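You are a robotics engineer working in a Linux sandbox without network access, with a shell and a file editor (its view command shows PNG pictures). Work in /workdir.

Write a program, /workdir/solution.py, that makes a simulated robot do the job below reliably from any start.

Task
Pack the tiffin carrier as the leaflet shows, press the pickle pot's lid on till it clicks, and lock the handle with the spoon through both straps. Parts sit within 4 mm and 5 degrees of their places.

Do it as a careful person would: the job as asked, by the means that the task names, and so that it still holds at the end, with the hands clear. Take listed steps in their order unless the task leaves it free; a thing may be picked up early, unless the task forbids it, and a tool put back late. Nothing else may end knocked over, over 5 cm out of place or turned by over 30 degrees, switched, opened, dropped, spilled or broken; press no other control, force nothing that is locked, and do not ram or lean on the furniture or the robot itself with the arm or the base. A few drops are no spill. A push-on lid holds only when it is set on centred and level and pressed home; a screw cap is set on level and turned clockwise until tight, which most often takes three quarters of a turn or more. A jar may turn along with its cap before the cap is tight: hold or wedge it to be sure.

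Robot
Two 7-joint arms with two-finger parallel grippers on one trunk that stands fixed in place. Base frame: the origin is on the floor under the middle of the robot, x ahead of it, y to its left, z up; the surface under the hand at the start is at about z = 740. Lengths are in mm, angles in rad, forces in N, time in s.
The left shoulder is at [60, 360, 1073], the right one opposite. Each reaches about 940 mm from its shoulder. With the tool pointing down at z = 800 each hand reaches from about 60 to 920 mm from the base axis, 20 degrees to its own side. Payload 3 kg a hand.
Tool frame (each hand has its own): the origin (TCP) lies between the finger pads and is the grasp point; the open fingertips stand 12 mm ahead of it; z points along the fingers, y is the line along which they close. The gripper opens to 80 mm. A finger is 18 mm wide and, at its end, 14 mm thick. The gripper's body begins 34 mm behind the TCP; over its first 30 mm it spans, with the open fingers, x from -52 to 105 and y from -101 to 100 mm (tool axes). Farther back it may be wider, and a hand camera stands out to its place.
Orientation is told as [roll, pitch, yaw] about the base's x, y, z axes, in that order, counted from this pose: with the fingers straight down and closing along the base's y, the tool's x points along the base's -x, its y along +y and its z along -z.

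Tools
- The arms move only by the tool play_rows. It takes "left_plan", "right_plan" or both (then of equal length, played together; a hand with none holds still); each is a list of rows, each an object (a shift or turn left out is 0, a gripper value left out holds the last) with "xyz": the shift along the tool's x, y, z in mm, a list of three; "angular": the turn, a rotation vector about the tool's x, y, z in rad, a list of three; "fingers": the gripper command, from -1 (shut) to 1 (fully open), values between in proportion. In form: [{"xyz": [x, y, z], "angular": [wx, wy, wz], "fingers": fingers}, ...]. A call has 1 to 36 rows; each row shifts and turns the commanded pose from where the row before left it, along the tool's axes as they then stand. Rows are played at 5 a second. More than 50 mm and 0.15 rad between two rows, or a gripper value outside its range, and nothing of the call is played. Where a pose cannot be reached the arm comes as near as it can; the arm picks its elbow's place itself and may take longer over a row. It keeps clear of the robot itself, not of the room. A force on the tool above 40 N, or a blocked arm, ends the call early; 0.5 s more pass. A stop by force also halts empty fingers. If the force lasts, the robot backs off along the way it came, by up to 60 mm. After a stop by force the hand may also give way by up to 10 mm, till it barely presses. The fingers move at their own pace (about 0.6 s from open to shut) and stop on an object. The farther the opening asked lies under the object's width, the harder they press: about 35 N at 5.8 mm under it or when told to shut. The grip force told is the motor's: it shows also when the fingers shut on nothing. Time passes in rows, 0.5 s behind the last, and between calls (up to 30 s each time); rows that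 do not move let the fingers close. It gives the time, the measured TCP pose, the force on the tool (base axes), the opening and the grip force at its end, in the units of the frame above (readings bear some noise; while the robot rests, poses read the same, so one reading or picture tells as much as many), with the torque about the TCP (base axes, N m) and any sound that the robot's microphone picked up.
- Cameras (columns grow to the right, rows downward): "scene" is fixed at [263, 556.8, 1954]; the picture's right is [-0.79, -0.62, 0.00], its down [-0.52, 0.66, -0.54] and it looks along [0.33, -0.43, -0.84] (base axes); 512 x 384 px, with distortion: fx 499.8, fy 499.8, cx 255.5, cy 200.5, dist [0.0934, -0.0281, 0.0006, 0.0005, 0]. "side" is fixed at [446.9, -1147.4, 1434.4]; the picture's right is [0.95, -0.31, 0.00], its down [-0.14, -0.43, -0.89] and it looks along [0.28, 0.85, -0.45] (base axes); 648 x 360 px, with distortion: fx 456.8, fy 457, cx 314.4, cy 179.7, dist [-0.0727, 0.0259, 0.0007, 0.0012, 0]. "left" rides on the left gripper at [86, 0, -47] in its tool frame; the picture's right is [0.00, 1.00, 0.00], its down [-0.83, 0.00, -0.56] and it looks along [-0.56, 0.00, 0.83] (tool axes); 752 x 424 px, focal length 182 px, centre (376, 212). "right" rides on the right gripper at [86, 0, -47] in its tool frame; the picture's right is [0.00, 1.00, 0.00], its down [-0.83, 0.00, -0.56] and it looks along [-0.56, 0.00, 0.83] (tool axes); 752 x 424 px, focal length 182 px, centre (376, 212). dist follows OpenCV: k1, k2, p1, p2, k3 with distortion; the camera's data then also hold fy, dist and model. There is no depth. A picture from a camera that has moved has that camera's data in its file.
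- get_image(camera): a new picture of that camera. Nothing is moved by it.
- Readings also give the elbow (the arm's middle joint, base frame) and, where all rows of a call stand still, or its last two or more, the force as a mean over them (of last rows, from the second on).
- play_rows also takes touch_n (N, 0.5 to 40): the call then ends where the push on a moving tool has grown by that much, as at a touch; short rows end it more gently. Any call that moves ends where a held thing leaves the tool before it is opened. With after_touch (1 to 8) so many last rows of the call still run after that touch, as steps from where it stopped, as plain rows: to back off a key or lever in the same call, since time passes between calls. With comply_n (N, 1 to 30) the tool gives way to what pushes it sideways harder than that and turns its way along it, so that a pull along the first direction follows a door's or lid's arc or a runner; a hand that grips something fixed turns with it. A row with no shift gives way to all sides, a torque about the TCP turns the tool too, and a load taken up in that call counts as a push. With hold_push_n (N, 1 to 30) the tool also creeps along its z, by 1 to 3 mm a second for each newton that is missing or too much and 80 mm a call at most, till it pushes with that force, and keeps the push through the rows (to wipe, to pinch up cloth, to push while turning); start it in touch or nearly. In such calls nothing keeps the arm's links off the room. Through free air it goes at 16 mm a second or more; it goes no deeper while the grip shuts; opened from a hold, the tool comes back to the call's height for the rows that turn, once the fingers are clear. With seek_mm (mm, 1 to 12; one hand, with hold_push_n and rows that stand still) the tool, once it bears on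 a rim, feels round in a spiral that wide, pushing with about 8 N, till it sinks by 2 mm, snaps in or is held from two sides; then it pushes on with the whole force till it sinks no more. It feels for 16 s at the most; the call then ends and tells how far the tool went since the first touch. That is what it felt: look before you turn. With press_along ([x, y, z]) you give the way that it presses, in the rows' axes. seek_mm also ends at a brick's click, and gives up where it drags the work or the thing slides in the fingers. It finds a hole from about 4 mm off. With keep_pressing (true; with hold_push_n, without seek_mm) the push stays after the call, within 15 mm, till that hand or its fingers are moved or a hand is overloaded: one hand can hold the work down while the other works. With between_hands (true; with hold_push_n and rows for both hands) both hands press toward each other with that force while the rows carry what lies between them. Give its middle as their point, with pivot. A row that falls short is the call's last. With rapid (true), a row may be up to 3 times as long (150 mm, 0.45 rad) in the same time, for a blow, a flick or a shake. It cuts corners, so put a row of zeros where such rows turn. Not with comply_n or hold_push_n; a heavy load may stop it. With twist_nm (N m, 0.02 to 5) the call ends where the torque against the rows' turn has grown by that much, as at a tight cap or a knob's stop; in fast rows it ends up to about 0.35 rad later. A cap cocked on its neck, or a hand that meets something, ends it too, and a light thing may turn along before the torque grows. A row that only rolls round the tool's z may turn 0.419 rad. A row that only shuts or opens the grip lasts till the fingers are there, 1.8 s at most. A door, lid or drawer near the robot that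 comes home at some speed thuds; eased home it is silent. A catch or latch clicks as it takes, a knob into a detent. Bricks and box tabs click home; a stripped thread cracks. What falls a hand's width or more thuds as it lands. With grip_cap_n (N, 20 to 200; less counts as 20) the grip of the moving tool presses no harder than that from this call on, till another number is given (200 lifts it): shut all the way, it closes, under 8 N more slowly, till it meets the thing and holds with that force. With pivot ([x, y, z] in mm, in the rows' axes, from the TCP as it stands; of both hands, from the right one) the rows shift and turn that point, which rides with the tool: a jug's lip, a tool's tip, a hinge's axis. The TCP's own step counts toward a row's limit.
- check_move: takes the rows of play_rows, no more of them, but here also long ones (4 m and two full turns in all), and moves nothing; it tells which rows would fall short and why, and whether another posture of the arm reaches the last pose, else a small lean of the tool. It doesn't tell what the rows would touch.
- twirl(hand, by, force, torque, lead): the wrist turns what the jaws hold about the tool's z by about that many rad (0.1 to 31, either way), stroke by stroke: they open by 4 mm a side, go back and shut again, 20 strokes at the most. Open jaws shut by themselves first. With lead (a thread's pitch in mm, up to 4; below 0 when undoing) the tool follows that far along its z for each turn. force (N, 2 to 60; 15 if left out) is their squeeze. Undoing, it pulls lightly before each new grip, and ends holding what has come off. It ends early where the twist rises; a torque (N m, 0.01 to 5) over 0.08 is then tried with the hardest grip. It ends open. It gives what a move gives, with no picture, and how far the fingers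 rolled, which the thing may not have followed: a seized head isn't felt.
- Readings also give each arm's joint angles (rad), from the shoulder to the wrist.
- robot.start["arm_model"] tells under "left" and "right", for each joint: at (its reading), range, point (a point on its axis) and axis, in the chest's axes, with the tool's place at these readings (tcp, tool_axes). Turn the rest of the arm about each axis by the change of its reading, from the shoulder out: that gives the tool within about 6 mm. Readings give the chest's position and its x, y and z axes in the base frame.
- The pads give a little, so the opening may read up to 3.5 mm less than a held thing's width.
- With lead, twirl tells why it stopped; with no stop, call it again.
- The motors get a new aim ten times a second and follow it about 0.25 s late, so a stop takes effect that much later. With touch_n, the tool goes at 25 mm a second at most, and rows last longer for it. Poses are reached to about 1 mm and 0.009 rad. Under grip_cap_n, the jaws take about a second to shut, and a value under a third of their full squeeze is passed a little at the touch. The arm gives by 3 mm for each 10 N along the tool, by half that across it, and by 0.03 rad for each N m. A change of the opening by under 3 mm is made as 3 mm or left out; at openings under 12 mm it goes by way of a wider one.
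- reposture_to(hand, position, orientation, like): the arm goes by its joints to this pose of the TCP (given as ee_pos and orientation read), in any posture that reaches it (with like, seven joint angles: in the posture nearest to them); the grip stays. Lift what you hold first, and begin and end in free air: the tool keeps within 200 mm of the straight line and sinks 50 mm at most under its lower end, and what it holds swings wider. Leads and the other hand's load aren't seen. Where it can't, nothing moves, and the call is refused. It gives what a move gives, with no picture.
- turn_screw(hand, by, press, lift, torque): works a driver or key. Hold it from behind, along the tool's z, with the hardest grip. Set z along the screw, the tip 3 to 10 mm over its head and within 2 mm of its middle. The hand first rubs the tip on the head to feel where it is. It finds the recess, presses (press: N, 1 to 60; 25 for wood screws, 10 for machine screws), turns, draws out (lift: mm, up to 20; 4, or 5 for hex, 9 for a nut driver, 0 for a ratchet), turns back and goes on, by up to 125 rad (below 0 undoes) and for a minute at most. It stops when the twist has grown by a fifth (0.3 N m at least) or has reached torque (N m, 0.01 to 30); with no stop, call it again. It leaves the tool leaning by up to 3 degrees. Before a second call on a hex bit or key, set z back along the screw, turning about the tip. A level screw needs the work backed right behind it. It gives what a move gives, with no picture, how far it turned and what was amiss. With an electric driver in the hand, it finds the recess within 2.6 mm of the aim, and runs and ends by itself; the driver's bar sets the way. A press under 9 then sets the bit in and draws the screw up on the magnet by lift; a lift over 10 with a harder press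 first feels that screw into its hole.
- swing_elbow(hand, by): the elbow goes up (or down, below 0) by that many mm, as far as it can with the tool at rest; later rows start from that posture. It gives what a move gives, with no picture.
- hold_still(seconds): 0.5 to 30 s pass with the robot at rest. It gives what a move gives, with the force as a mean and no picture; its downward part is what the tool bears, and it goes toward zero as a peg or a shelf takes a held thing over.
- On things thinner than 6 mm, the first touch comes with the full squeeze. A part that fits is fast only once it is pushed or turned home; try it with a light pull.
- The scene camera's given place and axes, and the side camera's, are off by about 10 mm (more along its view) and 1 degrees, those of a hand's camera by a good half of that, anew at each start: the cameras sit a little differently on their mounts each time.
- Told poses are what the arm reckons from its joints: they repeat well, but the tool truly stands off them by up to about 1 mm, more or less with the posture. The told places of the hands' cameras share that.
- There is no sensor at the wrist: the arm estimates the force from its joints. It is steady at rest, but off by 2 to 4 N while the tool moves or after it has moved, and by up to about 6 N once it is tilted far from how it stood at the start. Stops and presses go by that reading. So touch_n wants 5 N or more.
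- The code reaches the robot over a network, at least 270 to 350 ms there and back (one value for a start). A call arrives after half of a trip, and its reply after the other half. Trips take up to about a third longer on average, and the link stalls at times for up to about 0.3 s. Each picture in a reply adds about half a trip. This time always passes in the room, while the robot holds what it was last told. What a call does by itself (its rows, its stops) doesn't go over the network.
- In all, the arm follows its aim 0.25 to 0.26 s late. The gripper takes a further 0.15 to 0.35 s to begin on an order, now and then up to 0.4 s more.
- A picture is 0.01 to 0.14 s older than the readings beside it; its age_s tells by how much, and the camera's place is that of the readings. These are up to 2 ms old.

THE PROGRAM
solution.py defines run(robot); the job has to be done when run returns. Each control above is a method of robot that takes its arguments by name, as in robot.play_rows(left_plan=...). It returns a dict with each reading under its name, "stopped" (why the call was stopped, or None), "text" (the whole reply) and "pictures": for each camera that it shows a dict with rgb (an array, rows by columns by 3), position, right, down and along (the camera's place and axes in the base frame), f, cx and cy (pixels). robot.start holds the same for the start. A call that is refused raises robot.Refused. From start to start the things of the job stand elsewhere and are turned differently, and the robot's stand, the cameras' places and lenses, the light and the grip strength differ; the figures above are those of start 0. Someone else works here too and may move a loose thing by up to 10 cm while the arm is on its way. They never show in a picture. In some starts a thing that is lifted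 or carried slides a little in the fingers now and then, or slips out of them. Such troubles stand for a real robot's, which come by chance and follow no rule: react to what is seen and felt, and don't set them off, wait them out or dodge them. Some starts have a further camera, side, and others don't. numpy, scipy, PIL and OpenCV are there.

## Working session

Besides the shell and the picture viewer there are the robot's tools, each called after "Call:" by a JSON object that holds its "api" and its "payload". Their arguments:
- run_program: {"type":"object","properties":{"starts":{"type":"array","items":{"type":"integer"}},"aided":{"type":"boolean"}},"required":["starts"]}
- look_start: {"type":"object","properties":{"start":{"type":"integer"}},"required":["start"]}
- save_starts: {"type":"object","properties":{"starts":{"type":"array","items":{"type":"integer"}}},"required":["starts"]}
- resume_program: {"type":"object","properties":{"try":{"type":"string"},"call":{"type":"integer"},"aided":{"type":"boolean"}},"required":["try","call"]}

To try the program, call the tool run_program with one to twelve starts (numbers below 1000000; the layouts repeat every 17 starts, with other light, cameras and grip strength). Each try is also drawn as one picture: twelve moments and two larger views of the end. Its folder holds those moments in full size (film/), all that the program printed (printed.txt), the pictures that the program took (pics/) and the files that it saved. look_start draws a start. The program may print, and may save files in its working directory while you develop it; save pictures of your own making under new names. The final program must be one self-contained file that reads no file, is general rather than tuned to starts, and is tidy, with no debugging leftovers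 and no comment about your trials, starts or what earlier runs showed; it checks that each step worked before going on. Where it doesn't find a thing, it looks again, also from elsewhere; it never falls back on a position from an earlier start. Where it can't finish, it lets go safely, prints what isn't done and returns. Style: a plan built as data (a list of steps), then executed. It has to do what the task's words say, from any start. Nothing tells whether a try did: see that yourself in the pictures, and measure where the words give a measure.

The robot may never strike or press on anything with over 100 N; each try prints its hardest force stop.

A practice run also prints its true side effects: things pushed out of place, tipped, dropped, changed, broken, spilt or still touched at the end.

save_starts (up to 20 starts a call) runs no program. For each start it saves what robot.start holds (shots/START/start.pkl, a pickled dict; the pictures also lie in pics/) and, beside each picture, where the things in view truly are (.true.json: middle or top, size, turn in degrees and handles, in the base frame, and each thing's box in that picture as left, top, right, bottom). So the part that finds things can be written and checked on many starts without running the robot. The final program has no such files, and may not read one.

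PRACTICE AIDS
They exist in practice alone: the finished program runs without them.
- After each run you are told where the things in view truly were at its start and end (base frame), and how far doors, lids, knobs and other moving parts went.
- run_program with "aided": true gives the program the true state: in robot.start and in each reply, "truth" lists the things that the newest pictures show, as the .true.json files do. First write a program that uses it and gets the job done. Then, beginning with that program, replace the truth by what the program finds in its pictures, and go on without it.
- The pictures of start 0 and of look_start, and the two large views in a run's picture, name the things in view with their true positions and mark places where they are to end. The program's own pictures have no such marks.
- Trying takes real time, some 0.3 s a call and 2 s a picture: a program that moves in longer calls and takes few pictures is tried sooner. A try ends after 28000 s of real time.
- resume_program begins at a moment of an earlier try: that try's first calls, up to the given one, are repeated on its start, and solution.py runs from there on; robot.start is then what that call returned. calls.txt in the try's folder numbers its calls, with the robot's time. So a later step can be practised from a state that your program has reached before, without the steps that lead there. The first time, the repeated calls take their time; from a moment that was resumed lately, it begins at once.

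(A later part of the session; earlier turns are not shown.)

Call:
{"api": "resume_program", "payload": {"try": "027_start35", "call": 27, "aided": true}}

```text
start 35: the program ran to its end; ended at 211 s after 81 calls; force stops 0; side effects: none; picture: runs/029_start35/film.png
truly, at the start (base frame, mm): tiffin frame middle [814.0, 30.0, 837.0], turned 44.0 degrees; chicken rice tin middle [664.0, 269.0, 766.0], turned -92.0 degrees; curry tin middle [808.0, -133.0, 766.0], turned 179.0 degrees; salad tin middle [825.0, 257.0, 766.0], turned -179.0 degrees; pickle pot middle [683.0, 490.0, 754.0], turned -124.0 degrees; tiffin lid middle [612.0, -159.0, 754.0], turned -90.0 degrees; tiffin handle middle [720.0, -372.0, 765.0], turned -80.0 degrees; tiffin spoon middle [605.0, 94.0, 759.0], turned -110.0 degrees; pickle pot lid middle [589.0, 429.0, 746.0], turned -44.0 degrees; spoon rest middle [605.0, 94.0, 749.0], turned -110.0 degrees
truly, at the end (base frame, mm): tiffin frame middle [733.0, 95.0, 837.0], turned 44.0 degrees; chicken rice tin middle [664.0, 269.0, 766.0], turned -92.0 degrees; curry tin middle [808.0, -133.0, 766.0], turned 179.0 degrees; salad tin middle [825.0, 257.0, 766.0], turned -179.0 degrees; pickle pot middle [683.0, 490.0, 754.0], turned -124.0 degrees; tiffin lid middle [612.0, -159.0, 754.0], turned -90.0 degrees; tiffin handle middle [720.0, -372.0, 765.0], turned -80.0 degrees; tiffin spoon middle [605.0, 94.0, 759.0], turned -110.0 degrees; pickle pot lid middle [675.0, 395.0, 746.0], turned -94.0 degrees; spoon rest middle [605.0, 94.0, 749.0], turned -110.0 degrees
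done
```

```bash
cd /workdir; ls; ls runs | tail -20; wc -l src/*.py; cat dev/build.py; cat dev/summ.py
```

```text
dev
pics
runs
shots
solution.py
src
src_019
start0
view
021_start24
022_start24
023_start5
024_start21
025_start21
026_start21
027_start30
027_start31
027_start32
027_start33
027_start34
027_start35
027_start36
027_start37
027_start38
027_start39
027_start40
027_start41
028_start37
029_start35
   17 src/00_head.py
   91 src/10_geometry.py
  254 src/20_vision.py
  100 src/25_calibration.py
  184 src/30_arm.py
  295 src/40_parts.py
  146 src/45_finding.py
  339 src/50_planning.py
   79 src/55_ways.py
  558 src/60_packer.py
   33 src/70_plan.py
 2096 total
import glob,sys,base64,pickle
# build.py [extra files...]  -> solution.py
s=''.join(open(f).read() for f in sorted(glob.glob('/workdir/src/*.py')))
for f in sys.argv[1:]:
    if f.endswith('.st'):
        b=open(f,'rb').read(); s+='\nSTATE=%r\n'%base64.b64encode(b); print('resume at call',pickle.loads(b)['call'])
    elif '=' in f: s+='\n'+f+'\n'
    else: s+='\n'+open(f).read()
compile(s,'solution.py','exec')
open('/workdir/solution.py','w').write(s.rstrip('\n')+'\n')
import sys,re,glob
for d in sys.argv[1:]:
    try: L=open(d+'/log.txt').read().split('\n')
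    except: continue
    lo={}
    for l in L:
        m=re.match(r'\[\d+ \d+s\] +(take|held|gauge|locate|watch|thread|lock|press|detect) .*? (\d\.\d\d)/(\d+)',l)
        if m: lo[m.group(1)]=min(lo.get(m.group(1),1),float(m.group(2)))
    print('##',d.split('/')[1],L[-2][:40],' '.join(f'{k}{v:.2f}' for k,v in lo.items()))
    for l in L:
        if any(k in l for k in('TROUBLE','SHORT','left the tool','GAVE','REPOSTURE')) or ('MOVED' in l and '-m' in sys.argv): print('  ',l[:190]) if 'ended early (stopped' not in l else 0
```

```bash
cd /workdir; cat src/00_head.py src/10_geometry.py src/20_vision.py src/25_calibration.py
```

```text
"""Pack a tiffin carrier with two arms.

The job is a list of steps (PLAN, at the end of the file).  Every step looks
for its part, takes it, measures how it lies in the fingers, sets it in its
place and looks at the result.  Lengths are in mm and angles in rad; a pose is
a 4 x 4 matrix in the robot's base frame.
"""
import contextlib
import copy
import itertools
from dataclasses import dataclass, field, replace

import cv2
import numpy as np
from scipy.optimize import least_squares
from scipy.spatial.transform import Rotation

# ---------------------------------------------------------------- geometry

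X, Y, Z = np.eye(3)
TOOL_DOWN = np.diag([-1.0, 1.0, -1.0])


def rad(degrees):
    return np.radians(degrees)


def wrap(angle, period=2 * np.pi):
    return (angle + period / 2) % period - period / 2


def norm(v):
    return np.linalg.norm(v, axis=-1)


def unit(v):
    return v / np.maximum(norm(v), 1e-9)[..., None]


def heading(angle):
    """The level unit vector (or vectors) at this angle from the base's x."""
    angle = np.asarray(angle, float)
    return np.stack([np.cos(angle), np.sin(angle), np.zeros_like(angle)], -1)


def rotation(vector):
    return cv2.Rodrigues(np.asarray(vector, float))[0]


def rotation_vector(matrix):
    return Rotation.from_matrix(matrix[:3, :3]).as_rotvec()


def pose(position=(0, 0, 0), axes=np.eye(3)):
    result = np.eye(4)
    result[:3, :3] = axes
    result[:3, 3] = position
    return result


def upright(position, yaw=0.0):
    return pose(position, rotation(yaw * Z))


def tool_pose(position, yaw=0.0, lean=0.0):
    """Fingers down, camera facing along yaw; lean > 0 points the fingers that way too."""
    return pose(position, rotation(yaw * Z) @ rotation(-lean * Y) @ TOOL_DOWN)


def inverse(a):
    return pose(-a[:3, :3].T @ a[:3, 3], a[:3, :3].T)


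def carry(a, points):
    return np.asarray(points, float) @ a[:3, :3].T + a[:3, 3]


def shifted(a, offset):
    return pose(a[:3, 3] + offset, a[:3, :3])


def nudged(a, step):
    """Pose a after a small shift and turn (six numbers) in its own axes."""
    return a @ pose(step[:3], rotation(step[3:6]))


def turned_copies(place, turns):
    return np.array([place @ upright((0, 0, 0), 2 * np.pi * k / turns) for k in range(turns)])


def yaw_of(a):
    return np.arctan2(a[1, 0], a[0, 0])


def tilt_of(a):
    return np.arccos(np.clip(a[2, 2], -1, 1))


def gap(a, b):
    """Distance and angle between two poses."""
    return norm(a[:3, 3] - b[:3, 3]), norm(rotation_vector(inverse(a) @ b))


def between(a, b, share):
    turn = rotation_vector(inverse(a) @ b)
    return pose(a[:3, 3] + share * (b[:3, 3] - a[:3, 3]), a[:3, :3] @ rotation(share * turn))


# ---------------------------------------------------------------- pictures

CAMERA_DIP = np.arctan2(0.5624, 0.8269)
NOMINAL_MOUNT = pose((86, 0, -47), np.array([
    [0, -np.cos(CAMERA_DIP), -np.sin(CAMERA_DIP)],
    [1, 0, 0],
    [0, -np.sin(CAMERA_DIP), np.cos(CAMERA_DIP)]]))


def sample(image, uv):
    """Interpolated values of an image at an array of pixel positions (n x m x 2)."""
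    uv = np.nan_to_num(uv).astype(np.float32)
    return cv2.remap(image, uv[..., 0], uv[..., 1], cv2.INTER_CUBIC, borderMode=cv2.BORDER_REPLICATE)


class View:
    """A hand camera's picture, with the pose of the tool and of the camera."""

    def __init__(self, picture, mount=NOMINAL_MOUNT, opening=80.0):
        axes = np.column_stack([picture["right"], picture["down"], picture["along"]])
        told = pose(picture["position"], Rotation.from_matrix(axes).as_matrix())
        self.tool = told @ inverse(NOMINAL_MOUNT)
        self.camera = self.tool @ mount
        self.opening = opening
        self.rgb = np.ascontiguousarray(picture["rgb"])
        self.focal = float(picture["f"])
        self.centre = np.array([picture["cx"], picture["cy"]], float) - 0.5
        self.layers = {}
        self.load = []

    @property
    def eye(self):
        return self.camera[:3, 3]

    def from_tool(self):
        """The same view in the tool's frame, for things that ride in the hand."""
        other = copy.copy(self)
        other.tool, other.camera = np.eye(4), inverse(self.tool) @ self.camera
        return other

    def layer(self, name):
        """The picture as grey, as colour, or as the strength of white, red or blue."""
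        if name not in self.layers:
            rgb = self.rgb.astype(np.float32)
            red, green, blue = cv2.split(rgb)
            self.layers[name] = {"grey": lambda: (red + green + blue) / 3,
                                 "colour": lambda: rgb,
                                 "white": lambda: rgb.min(2),
                                 "red": lambda: red - (green + blue) / 2,
                                 "blue": lambda: blue - (red + green) / 2}[name]()
        return self.layers[name]

    def project(self, points):
        local = carry(inverse(self.camera), points)
        depth = np.where(local[..., 2:] > 5, local[..., 2:], np.nan)
        return local[..., :2] / depth * self.focal + self.centre

    def rays(self, uv):
        """Directions, in the camera's axes, of pixel positions."""
        flat = (np.asarray(uv, float) - self.centre) / self.focal
        return np.concatenate([flat, np.ones_like(flat[..., :1])], -1)

    def inside(self, uv, margin=3):
        height, width = self.rgb.shape[:2]
        return ((uv[..., 0] > margin) & (uv[..., 0] < width - 1 - margin)
                & (uv[..., 1] > margin) & (uv[..., 1] < height - 1 - margin))

    def sees(self, points):
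        uv = self.project(points)
        inside = self.inside(uv)
        pixel = np.where(inside[..., None], uv, 0).round().astype(int)
        return inside & (self.cover()[pixel[..., 1], pixel[..., 0]] == 0)

    def past(self, load):
        """The same view with a load in the way: convex clouds of points in the tool's frame."""
        other = copy.copy(self)
        other.load = load
        return other

    def cover(self):
        """Mask of what the own hand and its load hide."""
        mask = np.zeros(self.rgb.shape[:2], np.uint8)
        for solid in hand_in_picture(self.opening) + self.load:
            uv = self.project(carry(self.tool, solid))
            uv = uv[np.isfinite(uv).all(1)]
            if len(uv) > 2:
                corners = cv2.convexHull(np.clip(uv, -3000, 3000).round().astype(np.int32))
                cv2.fillConvexPoly(mask, corners, 1)
        return cv2.dilate(mask, np.ones((5, 5), np.uint8))


def box_corners(xs, ys, zs):
    return np.array(list(itertools.product(xs, ys, zs)), float)


def drum(radius, low, high):
    """Points that span an upright cylinder."""
    ring = radius * heading(np.linspace(0, 2 * np.pi, 36, endpoint=False))
    return np.vstack([ring + low * Z, ring + high * Z])


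def hand_in_picture(opening):
    """The convex parts of the hand that its own camera sees, in the tool's frame."""
    half = opening / 2
    parts = [box_corners((-22, 22), (-103, 103), (-60, -34))]
    for side in (-1, 1):
        pad = box_corners((-9.5, 9.5), (half - 1, half + 15), (-6, 11))
        shank = np.vstack([box_corners((-11, 11), (half + 8, half + 17), (-5,)),
                           box_corners((-11, 11), (half + 12, half + 28), (-21, -36))])
        parts += [pad * (1, side, 1), shank * (1, side, 1)]
    return parts


@dataclass
class Edges:
    """Points on a thing's edges, in its own frame.

    along and outward are directions at each point.  contrast is +1 where the
    inner side is the brighter in the named layer, -1 where it is the darker and
    0 where either may be.
    """
    points: np.ndarray
    along: np.ndarray
    outward: np.ndarray
    contrast: int = 0
    layer: str = "colour"
    weight: float = 1.0

    def only(self, chosen):
        return Edges(self.points[chosen], self.along[chosen], self.outward[chosen],
                     self.contrast, self.layer, self.weight)

    def at(self, place):
        axes = place[:3, :3].T
        return Edges(carry(place, self.points), self.along @ axes, self.outward @ axes,
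                     self.contrast, self.layer, self.weight)


def merged(outline):
    """The same edges in as few groups as their looks allow."""
    groups = {}
    for edges in outline:
        groups.setdefault((edges.contrast, edges.layer, edges.weight), []).append(edges)
    return [Edges(*(np.vstack([getattr(edges, name) for edges in group]) for name in ("points", "along", "outward")),
                  *look) for look, group in groups.items()]


def line(start, end, outward, spacing=2.0, count=None, **look):
    start, end = np.asarray(start, float), np.asarray(end, float)
    count = count or max(2, round(norm(end - start) / spacing) + 1)
    points = np.linspace(start, end, count)
    return Edges(points, np.tile(unit(end - start), (count, 1)),
                 np.tile(np.asarray(outward, float), (count, 1)), **look)


def circle(radius, height, count=90, **look):
    angles = np.linspace(0, 2 * np.pi, count, endpoint=False)
    return Edges(radius * heading(angles) + height * Z, heading(angles + np.pi / 2), heading(angles), **look)


def edge_profiles(view, edges, reach, cover=None):
    """Strength of the picture's edges across the model's edges (given in the base frame).

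    Returns the indices of the points in sight, their pixels and normals, the
    offsets searched and the strength at each of them.
    """
    uv = view.project(edges.points)
    tangent = unit(view.project(edges.points + 0.3 * edges.along) - uv)
    normal = tangent[:, ::-1] * (1, -1)
    normal *= np.sign(np.sum(normal * (view.project(edges.points + 0.3 * edges.outward) - uv), 1))[:, None]
    seen = np.flatnonzero(view.inside(uv) & np.isfinite(normal).all(1))
    if cover is not None:
        pixel = uv[seen].round().astype(int)
        seen = seen[cover[pixel[:, 1], pixel[:, 0]] == 0]
    uv, tangent, normal = uv[seen], tangent[seen], normal[seen]
    offsets = np.arange(-reach - 1, reach + 1.01, 0.5)
    if not len(seen):
        return seen, uv, normal, offsets[1:-1], np.zeros((0, len(offsets) - 2))
    track = uv[:, None] + offsets[None, :, None] * normal[:, None]
    image = view.layer(edges.layer)
    profile = sum(sample(image, track + k * tangent[:, None]) for k in (-1, 0, 1)) / 3
    slope = profile[:, :-2] - profile[:, 2:]
    if slope.ndim == 3:
        strength = norm(slope) / np.sqrt(3)
    else:
        strength = slope * edges.contrast if edges.contrast else np.abs(slope)
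    return seen, uv, normal, offsets[1:-1], strength


def find_edges(view, edges, reach, cover=None, faint=2.5):
    """For each model point in sight, the picture's edge near it.

    Returns indices, the edge's pixels, the normals there and a trust from 0 to 1.
    """
    seen, uv, normal, offsets, strength = edge_profiles(view, edges, reach, cover)
    middle = strength[:, 1:-1]
    peak = (middle >= strength[:, :-2]) & (middle > strength[:, 2:]) & (middle > faint)
    merit = np.sqrt(np.where(peak, middle, 0)) * np.exp(-0.5 * (offsets[1:-1] / reach) ** 2)
    rows, best = np.arange(len(seen)), merit.argmax(1) + 1
    before, top, after = (strength[rows, best + k] for k in (-1, 0, 1))
    shift = offsets[best] + 0.25 * (before - after) / np.minimum(before - 2 * top + after, -1e-6)
    found = peak[rows, best - 1]
    trust = np.where(found, top / (np.abs(top) + 8), 0)
    return seen, uv + np.where(found, shift, 0)[:, None] * normal, normal, trust


@dataclass
class Fit:
    """A fitted pose, the share of the model's visible edges that the pictures confirm, and their number."""
    place: np.ndarray
    share: float
    count: int


def fit_pose(outline, views, guess, play, reaches=(6, 3, 1.5, 1.5)):
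    """Refine a thing's pose till its edges lie on those in the pictures.

    outline(eye) gives the thing's edges as seen from a point of its own frame.
    play is how far the pose may be off the guess: three shifts and three turns
    in the thing's axes, 0 for what is known.
    """
    free = np.flatnonzero(play)
    stiffness = np.diag(1 / np.square(np.asarray(play, float)[free]))
    covers = [view.cover() for view in views]
    place, misses, trusts, weights = guess, np.zeros(0), np.zeros(0), np.zeros(0)
    for reach in reaches:
        hits = []
        for number, (view, cover) in enumerate(zip(views, covers)):
            for edges in merged(outline(carry(inverse(place), view.eye))):
                seen, uv, normal, trust = find_edges(view, edges.at(place), reach, cover)
                hits.append((np.full(len(seen), number), edges.points[seen], view.rays(uv)[:, :2],
                             normal * view.focal, trust, np.full(len(seen), edges.weight)))
        numbers, points, aims, normals, trusts, weights = (np.concatenate(column) for column in zip(*hits))
        if len(points) < 8:
            return Fit(guess, 0.0, 0)
        for _ in range(5):
            to_camera = np.array([inverse(view.camera) @ place for view in views])[numbers]
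            local = np.einsum("nij,nj->ni", to_camera[:, :3, :3], points) + to_camera[:, :3, 3]
            flat = local[:, :2] / local[:, 2:]
            misses = np.sum((flat - aims) * normals, 1)
            slope = np.column_stack([normals, -np.sum(normals * flat, 1)]) / local[:, 2:]
            slope = np.einsum("ni,nij->nj", slope, to_camera[:, :3, :3])
            slope = np.hstack([slope, np.cross(points, slope)])[:, free]
            say = weights * trusts ** 2 / (1 + (misses / (0.3 * reach)) ** 2)
            off_guess = inverse(guess) @ place
            off_guess = np.r_[off_guess[:3, 3], rotation_vector(off_guess)][free]
            step = np.zeros(6)
            step[free] = -np.linalg.solve(slope.T @ (slope * say[:, None]) + stiffness,
                                          slope.T @ (say * misses) + stiffness @ off_guess)
            place = nudged(place, step)
    confirmed = (trusts > 0.35) & (np.abs(misses) < 0.8)
    return Fit(place, float(np.sum(weights * confirmed) / weights.sum()), int(confirmed.sum()))


# ---------------------------------------------------------------- hand cameras

def finger_edges(opening):
    """Edges of the fingers' bright side faces, in the tool's frame."""
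    white = dict(contrast=1, layer="grey", spacing=1.0)
    result = []
    for side in (-1, 1):
        def at(x, y, z):
            return x, side * (opening / 2 + y), z
        result += [line(at(9, 9.42, -3), at(9, 9.42, 8.5), -side * Y, **white),
                   line(at(9, 14.51, -3), at(9, 14.51, 8.5), side * Y, **white),
                   line(at(9, 10.8, 10.43), at(9, 13, 10.43), Z, weight=2, **white),
                   line(at(10.5, 15.64, -7), at(10.5, 24.27, -20), side * Y, **white),
                   line(at(10.5, 25.5, -23), at(10.5, 25.5, -28), side * Y, **white),
                   line(at(10.5, 15, -30.14), at(10.5, 25, -30.14), -Z, **white)]
    return result


def features(view):
    grey = cv2.createCLAHE(2.0, (6, 4)).apply(cv2.cvtColor(view.rgb, cv2.COLOR_RGB2GRAY))
    free = 255 - 255 * cv2.dilate(view.cover(), np.ones((45, 45), np.uint8))
    sift = cv2.SIFT_create(2500, contrastThreshold=0.02, enable_precise_upscale=True)
    marks, looks = sift.detectAndCompute(grey, free)
    if looks is None:
        return np.zeros((0, 2)), np.zeros(0), np.zeros((0, 128), np.float32)
    return (np.array([mark.pt for mark in marks]), np.array([mark.size for mark in marks]),
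            np.sqrt(looks / looks.sum(1, keepdims=True)))


def matched_rays(views):
    """Pairs of rays to one spot of the room: view numbers, both rays and a weight."""
    found = [features(view) for view in views]
    pairs = []
    for i, j in itertools.combinations(range(len(views)), 2):
        (uv_i, size_i, look_i), (uv_j, size_j, look_j) = found[i], found[j]
        if norm(views[i].eye - views[j].eye) < 40 or min(len(uv_i), len(uv_j)) < 2:
            continue
        alike = look_i @ look_j.T
        rows, partner = np.arange(len(uv_i)), alike.argmax(1)
        mutual = alike.argmax(0)[partner] == rows
        second, first = np.sort(np.partition(alike, -2, axis=1)[:, -2:], axis=1).T
        ray_i, ray_j = views[i].rays(uv_i), views[j].rays(uv_j[partner])
        off_plane = np.sum(np.cross(unit(views[j].eye - views[i].eye), unit(ray_i) @ views[i].camera[:3, :3].T)
                           * (unit(ray_j) @ views[j].camera[:3, :3].T), 1)
        good = mutual & (1 - first < 0.64 * (1 - second)) & (np.abs(off_plane) < 0.06)
        weight = 1 / np.maximum(1, np.maximum(size_i, size_j[partner]) / 3)
        pairs.append(np.column_stack([rows * 0 + i, rows * 0 + j, ray_i, ray_j, weight])[good])
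    return np.vstack(pairs) if pairs else np.zeros((0, 9))


def ray_misses(views, pairs, mount):
    """By how many pixels matched rays miss each other with the camera on this mount."""
    cameras = np.array([view.tool @ mount for view in views])
    one, other = cameras[pairs[:, 0].astype(int)], cameras[pairs[:, 1].astype(int)]
    a = np.einsum("nij,nj->ni", one[:, :3, :3], pairs[:, 2:5])
    b = np.einsum("nij,nj->ni", other[:, :3, :3], pairs[:, 5:8])
    base = other[:, :3, 3] - one[:, :3, 3]
    slope_a = np.einsum("nji,nj->ni", one[:, :3, :2], np.cross(b, base))
    slope_b = np.einsum("nji,nj->ni", other[:, :3, :2], np.cross(base, a))
    miss = np.sum(np.cross(base, a) * b, 1) / np.hypot(norm(slope_a), norm(slope_b))
    return miss * views[0].focal * pairs[:, 8]


def calibrate_mount(views):
    """Where the camera really sits on the hand, from views of the room and of the own fingers.

    Returns None if the views disagree.
    """
    pairs = matched_rays(views)
    if len(pairs) < 60:
        return None
    scale = np.array([1, 1, 1, 0.01, 0.01, 0.01])

    def mount(x):
        return nudged(NOMINAL_MOUNT, x * scale)

    def finger_misses(x, points, pixels, normals, weights):
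        local = carry(inverse(mount(x)), points)
        uv = local[:, :2] / local[:, 2:] * views[0].focal + views[0].centre
        return weights * np.sum((uv - pixels) * normals, 1)

    x = np.zeros(6)
    for slack in (3, 1, 0.3):
        x = least_squares(lambda x: ray_misses(views, pairs, mount(x)), x, loss="cauchy", f_scale=slack).x
    for reach in (5, 3, 1.5):
        hits = []
        for view in views:
            view.camera = view.tool @ mount(x)
            for edges in finger_edges(view.opening):
                seen, uv, normal, trust = find_edges(view, edges.at(view.tool), reach, faint=12)
                hits.append((edges.points[seen], uv, normal, 0.4 * edges.weight * trust))
        hits = [np.concatenate(column) for column in zip(*hits)]
        x = least_squares(lambda x: np.r_[ray_misses(views, pairs, mount(x)), finger_misses(x, *hits)],
                          x, loss="cauchy", f_scale=0.15 * reach).x
    for view in views:
        view.camera = view.tool @ mount(x)
    agreed = np.mean(np.abs(ray_misses(views, pairs, mount(x))) < 1) > 0.4
    return mount(x) if agreed and norm(x[:3]) < 35 else None
```

```bash
cd /workdir; cat src/30_arm.py src/40_parts.py
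```

```text
# ---------------------------------------------------------------- arms

WRIST_BACK, WRIST_OFFSET, ARM_LENGTH = 207.0, 88.0, 719.0
WRIST_RANGE = (-3.648, 2.077)
FINGERTIP = 10.5


class Trouble(Exception):
    """A step did not go as it should have."""


@dataclass
class Pace:
    """The longest shift and turn of one row."""
    shift: float
    turn: float


BRISK, STEADY, SLOW, CREEP = Pace(45, 0.135), Pace(26, 0.09), Pace(6, 0.03), Pace(1.2, 0.01)


def in_rows(start, end):
    """The way to a pose in as few rows as the robot takes."""
    distance, angle = gap(start, end)
    count = int(max(distance / 49.5, angle / 0.148)) + 1
    return [between(start, end, (k + 1) / count) for k in range(count)]


def easing(rows):
    """The shares of a way that are done after each row; the first row and the last are shorter."""
    steps = np.ones(int(np.ceil(rows)) + 1 if rows > 1 else 1)
    steps[[0, -1]] = 0.5
    return np.cumsum(steps) / steps.sum()


def tool_yaw(tool):
    """The yaw that a tool would have if it were turned to point down by the shortest way."""
    return np.arctan2(-tool[1, 0] - tool[0, 1], tool[1, 1] - tool[0, 0])


def pointing_down(tool):
    return tool_pose(tool[:3, 3], tool_yaw(tool))


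def drawn_back(tool, distance):
    return tool @ pose(-distance * Z)


class Arm:
    """One arm with its gripper and its camera."""

    def __init__(self, robot, name):
        self.robot, self.name = robot, name
        self.side = 1 if name == "left" else -1
        start = self.reading = robot.start
        self.shoulder = np.add(start["chest position"],
                               np.dot(start["arm_model"][name]["point"][0], start["chest axes"]))
        self.home = tool_pose((420, self.side * 450, 1080))
        self.posture = start[name + "_joint angles"]
        self.mount = NOMINAL_MOUNT
        self.aim = self.tool
        self.sounds = ""

    # What the arm can do.

    def wrist(self, tools):
        """Where the wrist stands, as near to the shoulder as may be, for tool poses."""
        axis = tools[..., :3, 2]
        flange = tools[..., :3, 3] - WRIST_BACK * axis
        away = flange - self.shoulder
        return flange - WRIST_OFFSET * unit(away - axis * np.sum(away * axis, -1, keepdims=True))

    def spare_reach(self, tools):
        return ARM_LENGTH - norm(self.wrist(tools) - self.shoulder)

    def wrist_turn(self, tools):
        """The last joint's angle for tool poses, and how far that is from its limits."""
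        axis = tools[..., :3, 2]
        outward = tools[..., :3, 3] - WRIST_BACK * axis - self.wrist(tools)
        turn = self.side * np.arctan2(-np.sum(outward * tools[..., :3, 1], -1),
                                      -np.sum(outward * tools[..., :3, 0], -1))
        middle, half = np.mean(WRIST_RANGE), np.ptp(WRIST_RANGE) / 2
        off_middle = wrap(turn - middle)
        return middle + off_middle, half - np.abs(off_middle)

    def swing(self, start, end):
        """The turn about the vertical from one tool pose to another that the last joint allows."""
        def yaw(tool):
            away = tool[:3, 3] - self.shoulder
            return np.arctan2(away[1], away[0]) + self.side * self.wrist_turn(tool)[0]
        rough = yaw(end) - yaw(start)
        return rough + wrap(tool_yaw(end) - tool_yaw(start) - rough)

    def leg(self, start, end, pace):
        """Poses, one for each row, that lead straight from start to end."""
        swing = self.swing(start, end)
        if gap(start, end)[1] < 0.3 and abs(swing) > np.pi:
            swing = wrap(swing)
        unswung = pose(end[:3, 3], rotation(-swing * Z) @ end[:3, :3])
        distance, lean = gap(start, unswung)
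        poses = []
        for share in easing(max(distance / pace.shift, (abs(swing) + lean) / pace.turn)):
            at = between(start, unswung, share)
            poses.append(pose(at[:3, 3], rotation(share * swing * Z) @ at[:3, :3]))
        return poses

    # What the arm tells.

    @property
    def tool(self):
        axes = Rotation.from_euler("xyz", self.reading[self.name + "_orientation"]).as_matrix()
        return pose(self.reading[self.name + "_ee_pos"], axes @ TOOL_DOWN)

    @property
    def opening(self):
        return self.reading[self.name + "_opening"]

    @property
    def squeeze(self):
        return self.reading[self.name + "_grasp_force"]

    @property
    def wound(self):
        """Whether the elbow has wandered aside."""
        return abs(self.reading[self.name + "_joint angles"][2]) > 0.7

    def grips(self, width):
        return 0.5 * width < self.opening < width + 4 and self.squeeze > 8

    def look(self):
        """A new view.  Its camera's place tells the tool's pose best, so moves go on from that."""
        reply = self.robot.get_image(camera=self.name)
        self.sounds += reply.get("heard") or ""
        view = View(reply["pictures"][self.name], self.mount, self.opening)
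        self.aim = view.tool
        return view

    # What the arm does.

    def play(self, poses, opening=None, **options):
        """Go through these poses, one a row.  Returns why the arm stopped early, or None."""
        poses = [step for a, b in zip([self.aim] + poses, poses) for step in in_rows(a, b)]
        for first in range(0, len(poses), 36):
            rows = []
            for target in poses[first:first + 36]:
                step = inverse(self.aim) @ target
                rows.append({"xyz": step[:3, 3].tolist(), "angular": rotation_vector(step).tolist()})
                self.aim = target
            if opening is not None and first == 0:
                rows[0]["fingers"] = float(np.clip(opening / 40 - 1, -1, 1))
            try:
                self.reading = self.robot.play_rows(**{self.name + "_plan": rows}, **options)
            except self.robot.Refused as refusal:
                self.aim = self.tool
                raise Trouble(f"the {self.name} arm refused a move: {refusal}") from None
            self.sounds += self.reading.get("heard") or ""
            distance, angle = gap(self.aim, self.tool)
            if self.reading["stopped"] or distance > 12 or angle > 0.06:
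                self.aim = self.tool
                return self.reading["stopped"] or "fell short"
        return None

    def move(self, *targets, pace=BRISK, **options):
        poses = []
        for target in targets:
            poses += self.leg(poses[-1] if poses else self.aim, target, pace)
        return self.play(poses, **options)

    def unwind(self):
        """At home: bring the elbow back up."""
        with contextlib.suppress(self.robot.Refused):
            self.reading = self.robot.reposture_to(hand=self.name, position=self.home[:3, 3].tolist(),
                                                   orientation=[0, 0, 0], like=self.posture)
            self.aim = self.tool

    def set_opening(self, opening):
        """Open or shut the fingers.  A jolt may halt them, so the order is given till they rest."""
        for attempt in range(5):
            before = self.opening
            stopped = self.play([self.aim], opening)
            if attempt and not stopped and abs(self.opening - before) < 0.3:
                break


# ---------------------------------------------------------------- the parts
# A part's own frame has its origin under its middle and z up.  The frame's
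# straps, the handle's plate and the spoon's stem lie along x.

TIN_RADIUS, TIN_HEIGHT = 57.5, 52.0
STRAP_AT, STRAP_TOP = 60.6, 194.7
SLOT_LOW, SLOT_HIGH = 174.0, 181.5
BOWL_AT, SPOON_TIP, SPOON_TRAVEL = 78.0, -100.0, 168.0
ON_SIDE = pose((0, -25, 19.2), rotation(rad(-93) * X))
STEEL, HOLLOW = dict(contrast=1, layer="white"), dict(contrast=-1, layer="white")
RED, BLUE = dict(contrast=1, layer="red"), dict(contrast=1, layer="blue")


def facing(edges, eye, low=-1.0, high=1.0):
    """The part of a circle whose outward side is turned so far toward the eye."""
    toward = np.sum(edges.outward * unit((eye - edges.points) * (1, 1, 0)), 1)
    return edges.only((toward >= low) & (toward <= high))


def rod_outline(start, end, radius, eye, **look):
    start, end = np.asarray(start, float), np.asarray(end, float)
    axis = unit(end - start)
    to_eye = eye - start - axis * np.dot(eye - start, axis)
    near = min(radius / max(norm(to_eye), 1e-6), 0.99)
    across = np.cross(axis, unit(to_eye)) * np.sqrt(1 - near ** 2)
    sides = [near * unit(to_eye) + sign * across for sign in (-1, 1)]
    return [line(start + radius * side, end + radius * side, side, **look) for side in sides]


def silhouette(cloud, eye, count, **look):
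    """The outline of a convex cloud of points, evenly spread as the eye sees it."""
    sight = cloud - eye
    axes = np.linalg.svd(sight.mean(0)[None])[2]
    flat = sight @ axes[1:].T / (sight @ axes[0])[:, None]
    hull = cv2.convexHull(flat.astype(np.float32), returnPoints=False)[:, 0]
    corners = cloud[np.r_[hull, hull[0]]]
    length = np.r_[0, np.cumsum(norm(np.diff(unit(corners - eye), axis=0)))]
    marks = np.interp(np.linspace(0, length[-1], count, endpoint=False), length, np.arange(len(corners)))
    sides = np.diff(corners, axis=0)[marks.astype(int)]
    points = corners[marks.astype(int)] + (marks % 1)[:, None] * sides
    outward = unit(np.cross(sides, points - eye))
    outward *= np.sign(np.sum(outward * (points - cloud.mean(0)), 1))[:, None]
    return Edges(points, unit(sides), outward, **look)


def not_behind(edges, eye, inside):
    """The points whose line of sight doesn't pass through the space that inside() tells."""
    depth = np.arange(3.0, 150.0, 3.0)[None, :, None]
    sight = edges.points[:, None] + depth * unit(eye - edges.points)[:, None]
    return edges.only(~inside(sight).any(1))


def in_drum(radius, low, high):
    return lambda p: (norm(p[..., :2]) < radius) & (p[..., 2] > low) & (p[..., 2] < high)


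def tin_outline(eye):
    return [circle(TIN_RADIUS, 50.9, **STEEL), circle(54.7, 50.5, **HOLLOW)]


def lid_outline(eye):
    rim = not_behind(circle(TIN_RADIUS, 8.3, **STEEL), eye, in_drum(15, 10, 29))
    knob = dict(weight=2, **HOLLOW)
    return ([rim, facing(circle(13.6, 26.8, 30, **HOLLOW), eye, high=-0.1), facing(circle(13.6, 13, 40, **knob), eye, 0.3)]
            + rod_outline((0, 0, 15), (0, 0, 25), 13.6, eye, **knob))


def pot_outline(eye):
    return [facing(circle(19.7, 27.4, 60, **STEEL), eye, high=-0.3), circle(17.7, 27.4, 60, **HOLLOW),
            facing(circle(22.2, 1.2, 60, weight=0.5, **STEEL), eye, low=0.3)]


def pot_lid_outline(eye):
    return [facing(circle(23.6, 10.8, 72, **BLUE), eye, high=0.0), facing(circle(23.5, 0, 72, **BLUE), eye, low=0.15)]


def grip_outline(eye):
    return silhouette(np.vstack([drum(8, -40, 40), drum(6.3, -42, 42)])[:, ::-1] + 42 * Z, eye, 90, weight=1.5, **RED)


def handle_outline(eye):
    top, edges = 3.4, []
    for sign in (-1, 1):
        end = top if sign * eye[0] < 71 else 0.5
        edges += [line((-69, sign * 19, top), (69, sign * 19, top), sign * Y, 3, **STEEL),
                  line((sign * 71, -17, end), (sign * 71, 17, end), sign * X, **STEEL)]
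        if sign * eye[0] > 57.3:
            edges.append(line((sign * 64, -11, top), (sign * 64, 11, top), -sign * X, **STEEL))
        if sign * eye[0] < 64:
            edges.append(line((sign * 57.3, -11, top), (sign * 57.3, 11, top), sign * X, **STEEL))

    def in_grip(p):
        return (np.abs(p[..., 0]) < 46) & (np.hypot(p[..., 1], p[..., 2] - 42) < 10)

    return [not_behind(part, eye, in_grip) for part in edges] + [grip_outline(eye)]


def handle_side_outline(eye):
    """The handle on its side: the plate's narrow upper face and the grip."""
    edges = [grip_outline(carry(inverse(ON_SIDE), eye))]
    for sign in (-1, 1):
        face = 2 + 2.2 * sign
        edges += [line((-69, -18.6, face), (69, -18.6, face), sign * Z, 3, **STEEL),
                  line((sign * 71, -18.6, 1), (sign * 71, -18.6, 3), sign * X, 1, weight=2, **STEEL)]
    return [part.at(ON_SIDE) for part in edges]


def spoon_outline(eye):
    """The spoon's origin lies on the upper face of its stem."""
    angles = np.linspace(-2.6, 2.6, 44)
    bowl = Edges((22.1, 15, 0) * heading(angles) + (BOWL_AT, 0, 0.4),
                 unit((22.1, 15, 0) * heading(angles + np.pi / 2)), heading(angles), **STEEL)
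    edges = [bowl, line((SPOON_TIP, -1, 0), (SPOON_TIP, 1, 0), -X, 1, weight=2, **STEEL)]
    for sign in (-1, 1):
        edges += [line((-88, sign * 5, 0), (53, sign * 5, 0), sign * Y, 3, **STEEL),
                  line((-99, sign * 2, 0), (-91, sign * 4.7, 0), sign * Y, 1.5, **STEEL)]
    return edges


def strap_outline(eye, sign, low):
    """One strap from this height up.  Its flanks mirror the room, but its narrow top faces are bright."""
    corners = [(-11.8, low), (-11.8, 185), (-4.5, STRAP_TOP), (4.5, STRAP_TOP), (11.8, 185), (11.8, low)]
    front = 1.5 * np.sign(eye[0] - sign * STRAP_AT)
    edges = []
    for a, b in zip(corners, corners[1:]):
        a, b = np.array([sign * STRAP_AT, *a]), np.array([sign * STRAP_AT, *b])
        along = unit(b - a)
        outward = np.cross(X, along)
        turned_to_eye = np.dot(outward, unit(eye - a))
        if outward[2] > 0.1 and turned_to_eye > 0.2:
            edges += [line(a + along + x * X, b - along + x * X, x * X, count=7, weight=2, **STEEL)
                      for x in (-1.5, 1.5)]
        else:
            face = -front if turned_to_eye > 0 else front
            edges.append(line(a + along + face * X, b - along + face * X, outward + face * X / 3,
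                              6 if norm(b - a) > 30 else 2, weight=0.6))
    return edges


def frame_outline(eye, filled=0.0, low=14.0):
    """Edges of the frame, filled with tins up to a height; the straps from low upward."""
    base = facing(circle(62.0, 4.0, 120, **STEEL), eye, low=0.05 if filled else -1)
    edges = [base.only(np.abs(base.points[:, 1]) > 14)] + strap_outline(eye, -1, low) + strap_outline(eye, 1, low)
    return [not_behind(part, eye, in_drum(TIN_RADIUS + 0.5, 8, filled)) for part in edges] if filled else edges


def leaflet_outline(eye):
    """The leaflet is a tent of card.  Its origin lies in the middle of its front edge."""
    edges = [line((0, -205, 1), (0, 205, 1), -X, 8, **STEEL)]
    for sign in (-1, 1):
        foot, ridge = np.array([0, sign * 210, 0]), np.array([96, sign * 210, 265])
        knee = foot + 0.15 * (ridge - foot)
        edges += [line(foot, knee, sign * Y, 4, weight=2, **STEEL), line(knee, ridge, sign * Y, 10)]
    return edges


@dataclass
class Solid:
    """An upright column with a rounded, oblong footprint."""
    place: np.ndarray
    half: tuple
    rounding: float
    top: float

    def at(self, place):
        return Solid(place @ self.place, self.half, self.rounding, self.top)

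    @property
    def summit(self):
        return self.place[2, 3] + self.top

    def offsets(self, points):
        """How far points lie beside the column, and how far above it."""
        x, y, z = np.moveaxis(points - self.place[:3, 3], -1, 0)
        cos, sin = np.cos(yaw_of(self.place)), np.sin(yaw_of(self.place))
        along, across = np.abs(cos * x + sin * y) - self.half[0], np.abs(cos * y - sin * x) - self.half[1]
        return np.hypot(np.maximum(along, 0), np.maximum(across, 0)) - self.rounding, z - self.top

    def distance(self, points):
        beside, above = self.offsets(points)
        return np.hypot(np.maximum(beside, 0), np.maximum(above, 0)) + np.minimum(np.maximum(beside, above), 0)

    def underside(self):
        """Points spread over the footprint."""
        reach = np.add(self.half, self.rounding)
        grid = box_corners(*(np.linspace(-r, r, int(r / 9) + 2) for r in reach), (0,))
        over = np.maximum(np.abs(grid[:, :2]) - self.half, 0)
        grid[:, :2] -= np.sign(grid[:, :2]) * unit(over) * np.maximum(norm(over) - self.rounding, 0)[:, None]
        return carry(self.place, grid)


def column(radius, top, half=(0, 0), at=(0, 0, 0)):
    return Solid(pose(at), half, radius, top)


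@dataclass(eq=False)
class Hold:
    """A way to hold a part: the tool's pose in the part's frame and what speaks against it."""
    grip: np.ndarray
    cost: float = 0.0


LEANS = {0: 0, -12: 0.3, -24: 1.8, -36: 4, 12: 6, 24: 10, 32: 13}


def holds(point, yaws, leans=LEANS, rolls={0: 0}):
    """Holds at a point.  Leans, and rolls about the part's x, are given in degrees with their cost."""
    return [Hold(pose(point, rotation(rad(roll) * X)) @ tool_pose((0, 0, 0), rad(yaw), rad(lean)),
                 leans[lean] + rolls[roll]) for yaw, lean, roll in itertools.product(yaws, leans, rolls)]


@dataclass(eq=False)
class Part:
    name: str
    outline: callable
    solids: list
    turns: int                  # in how many turns about z it looks the same
    holds: list = None
    width: float = None         # between the shut fingers
    gape: float = None          # opening of the fingers round it
    seat: np.ndarray = None     # its place in the frame
    hue: float = None           # of the food in it, in degrees
    heights: tuple = (0.0,)     # at which its origin may lie over the table
    lying: np.ndarray = None    # if it has fallen over: the pose of its upright form in this one

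    def body(self):
        """Convex clouds of points that span the part."""
        return [np.vstack([solid.underside(), solid.underside() + solid.top * Z]) for solid in self.solids]


ROUND = 36


def tin(name, seat, hue):
    return Part(name, tin_outline, [column(TIN_RADIUS, TIN_HEIGHT)], ROUND,
                holds((0, 56, 49.5), (0, 180)), 3.5, 26, pose(seat * Z), hue)


FRAME = Part("frame", frame_outline,
             [column(62, 10)] + [column(0, STRAP_TOP, (1.5, 12), (x, 0, 0)) for x in (-STRAP_AT, STRAP_AT)], 2,
             holds((STRAP_AT, 0, 175), (90, -90), {**LEANS, 40: 15}), 3, 30)
RICE, CURRY, SALAD = tin("rice tin", 4, 42), tin("curry tin", 50, 12), tin("salad tin", 96, 78)
POT = Part("pickle pot", pot_outline, [column(22, 28)], ROUND,
           holds((0, 0, 25), (0,)), 44, 53, pose(106 * Z))
POT_LID = Part("pot lid", pot_lid_outline, [column(24, 11)], ROUND,
               holds((0, 0, 12.5), (0,)), 46.5, 60, pose(127.5 * Z))
LID = Part("tiffin lid", lid_outline, [column(TIN_RADIUS, 12), column(14, 28)], ROUND,
           holds((0, 0, 24.5), (0,)), 27, 46, pose(142 * Z))
HANDLE = Part("handle", handle_outline, [column(0, 4, (71, 19)), column(8, 50, (36, 9))], 2,
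              holds((0, 0, 38.5), (0,), {-12: 0, 0: 0.5, -24: 1.5, 20: 12}, {0: 0, -14: 2, 14: 2, -28: 6, 28: 6}),
              15, 36, pose(170 * Z))
SPOON = Part("spoon", spoon_outline, [column(5, 1, (95, 0)), column(15, 1, (7, 0), (BOWL_AT, 0, 0))], 1,
             holds((BOWL_AT, 0, 0), (180,), {15: 0, 22: 0.2}) + holds((BOWL_AT, 0, 8), (180,), {10: 30}),
             27.5, 46, pose((12, 0, 177)), heights=(20.5, 4.5))
HOOKS = holds((0, 86, 38), (0, 180), {0: 0}, {-20: 0})     # wide open, with one finger inside a tin's rim
SPOON_REST = column(0, 18, (60, 16), (0, 0, -SPOON.heights[0]))
LEAFLET = Part("leaflet", leaflet_outline,
               [column(0, 53 * (k + 1), (96 - 19 * k, 210), (96, 0, 0)) for k in range(5)], 1)
TINS = [RICE, CURRY, SALAD]
CONTENTS = TINS + [POT, POT_LID, LID, HANDLE, SPOON]
FALLEN = [replace(POT_LID, lying=pose(11 * Z, rotation(np.pi * X))),
          Part(HANDLE.name, handle_side_outline, [column(0, 38, (71, 2), (0, -23, 0)), column(0, 36, (42, 25))], 1,
               holds((54, -23.5, 32), (180,), {0: 0, 12: 2, -12: 3})
               + holds((-54, -23.5, 32), (0,), {0: 0, 12: 2, -12: 3}), 4, 26, lying=ON_SIDE)]


def forms(part):
    """A part standing upright, and then the ways in which it may lie after a fall."""
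    return [form for form in [FRAME, LEAFLET] + CONTENTS + FALLEN if form.name == part.name]


def carrier_outline(packed, low=14.0):
    """The outline of the frame with these parts in it: straps, base and the uppermost tin or lid."""
    tiers = [part for part in TINS + [LID] if part in packed]

    def outline(eye):
        if not tiers:
            return frame_outline(eye, 0, low)
        top = tiers[-1]
        edges = [edges.at(top.seat) for edges in top.outline(eye - top.seat[:3, 3])]
        return edges + frame_outline(eye, top.seat[2, 3] + top.solids[0].top - 3, low)

    return outline


def top_outline(eye):
    """The straps' heads over the packed tins."""
    return frame_outline(eye, 150, 150)


def spoon_pose(frame, tip):
    """The spoon in line with the slots, its tip at this x of the frame."""
    return frame @ pose((tip - SPOON_TIP, 0, (SLOT_LOW + SLOT_HIGH) / 2 + 0.5))
```

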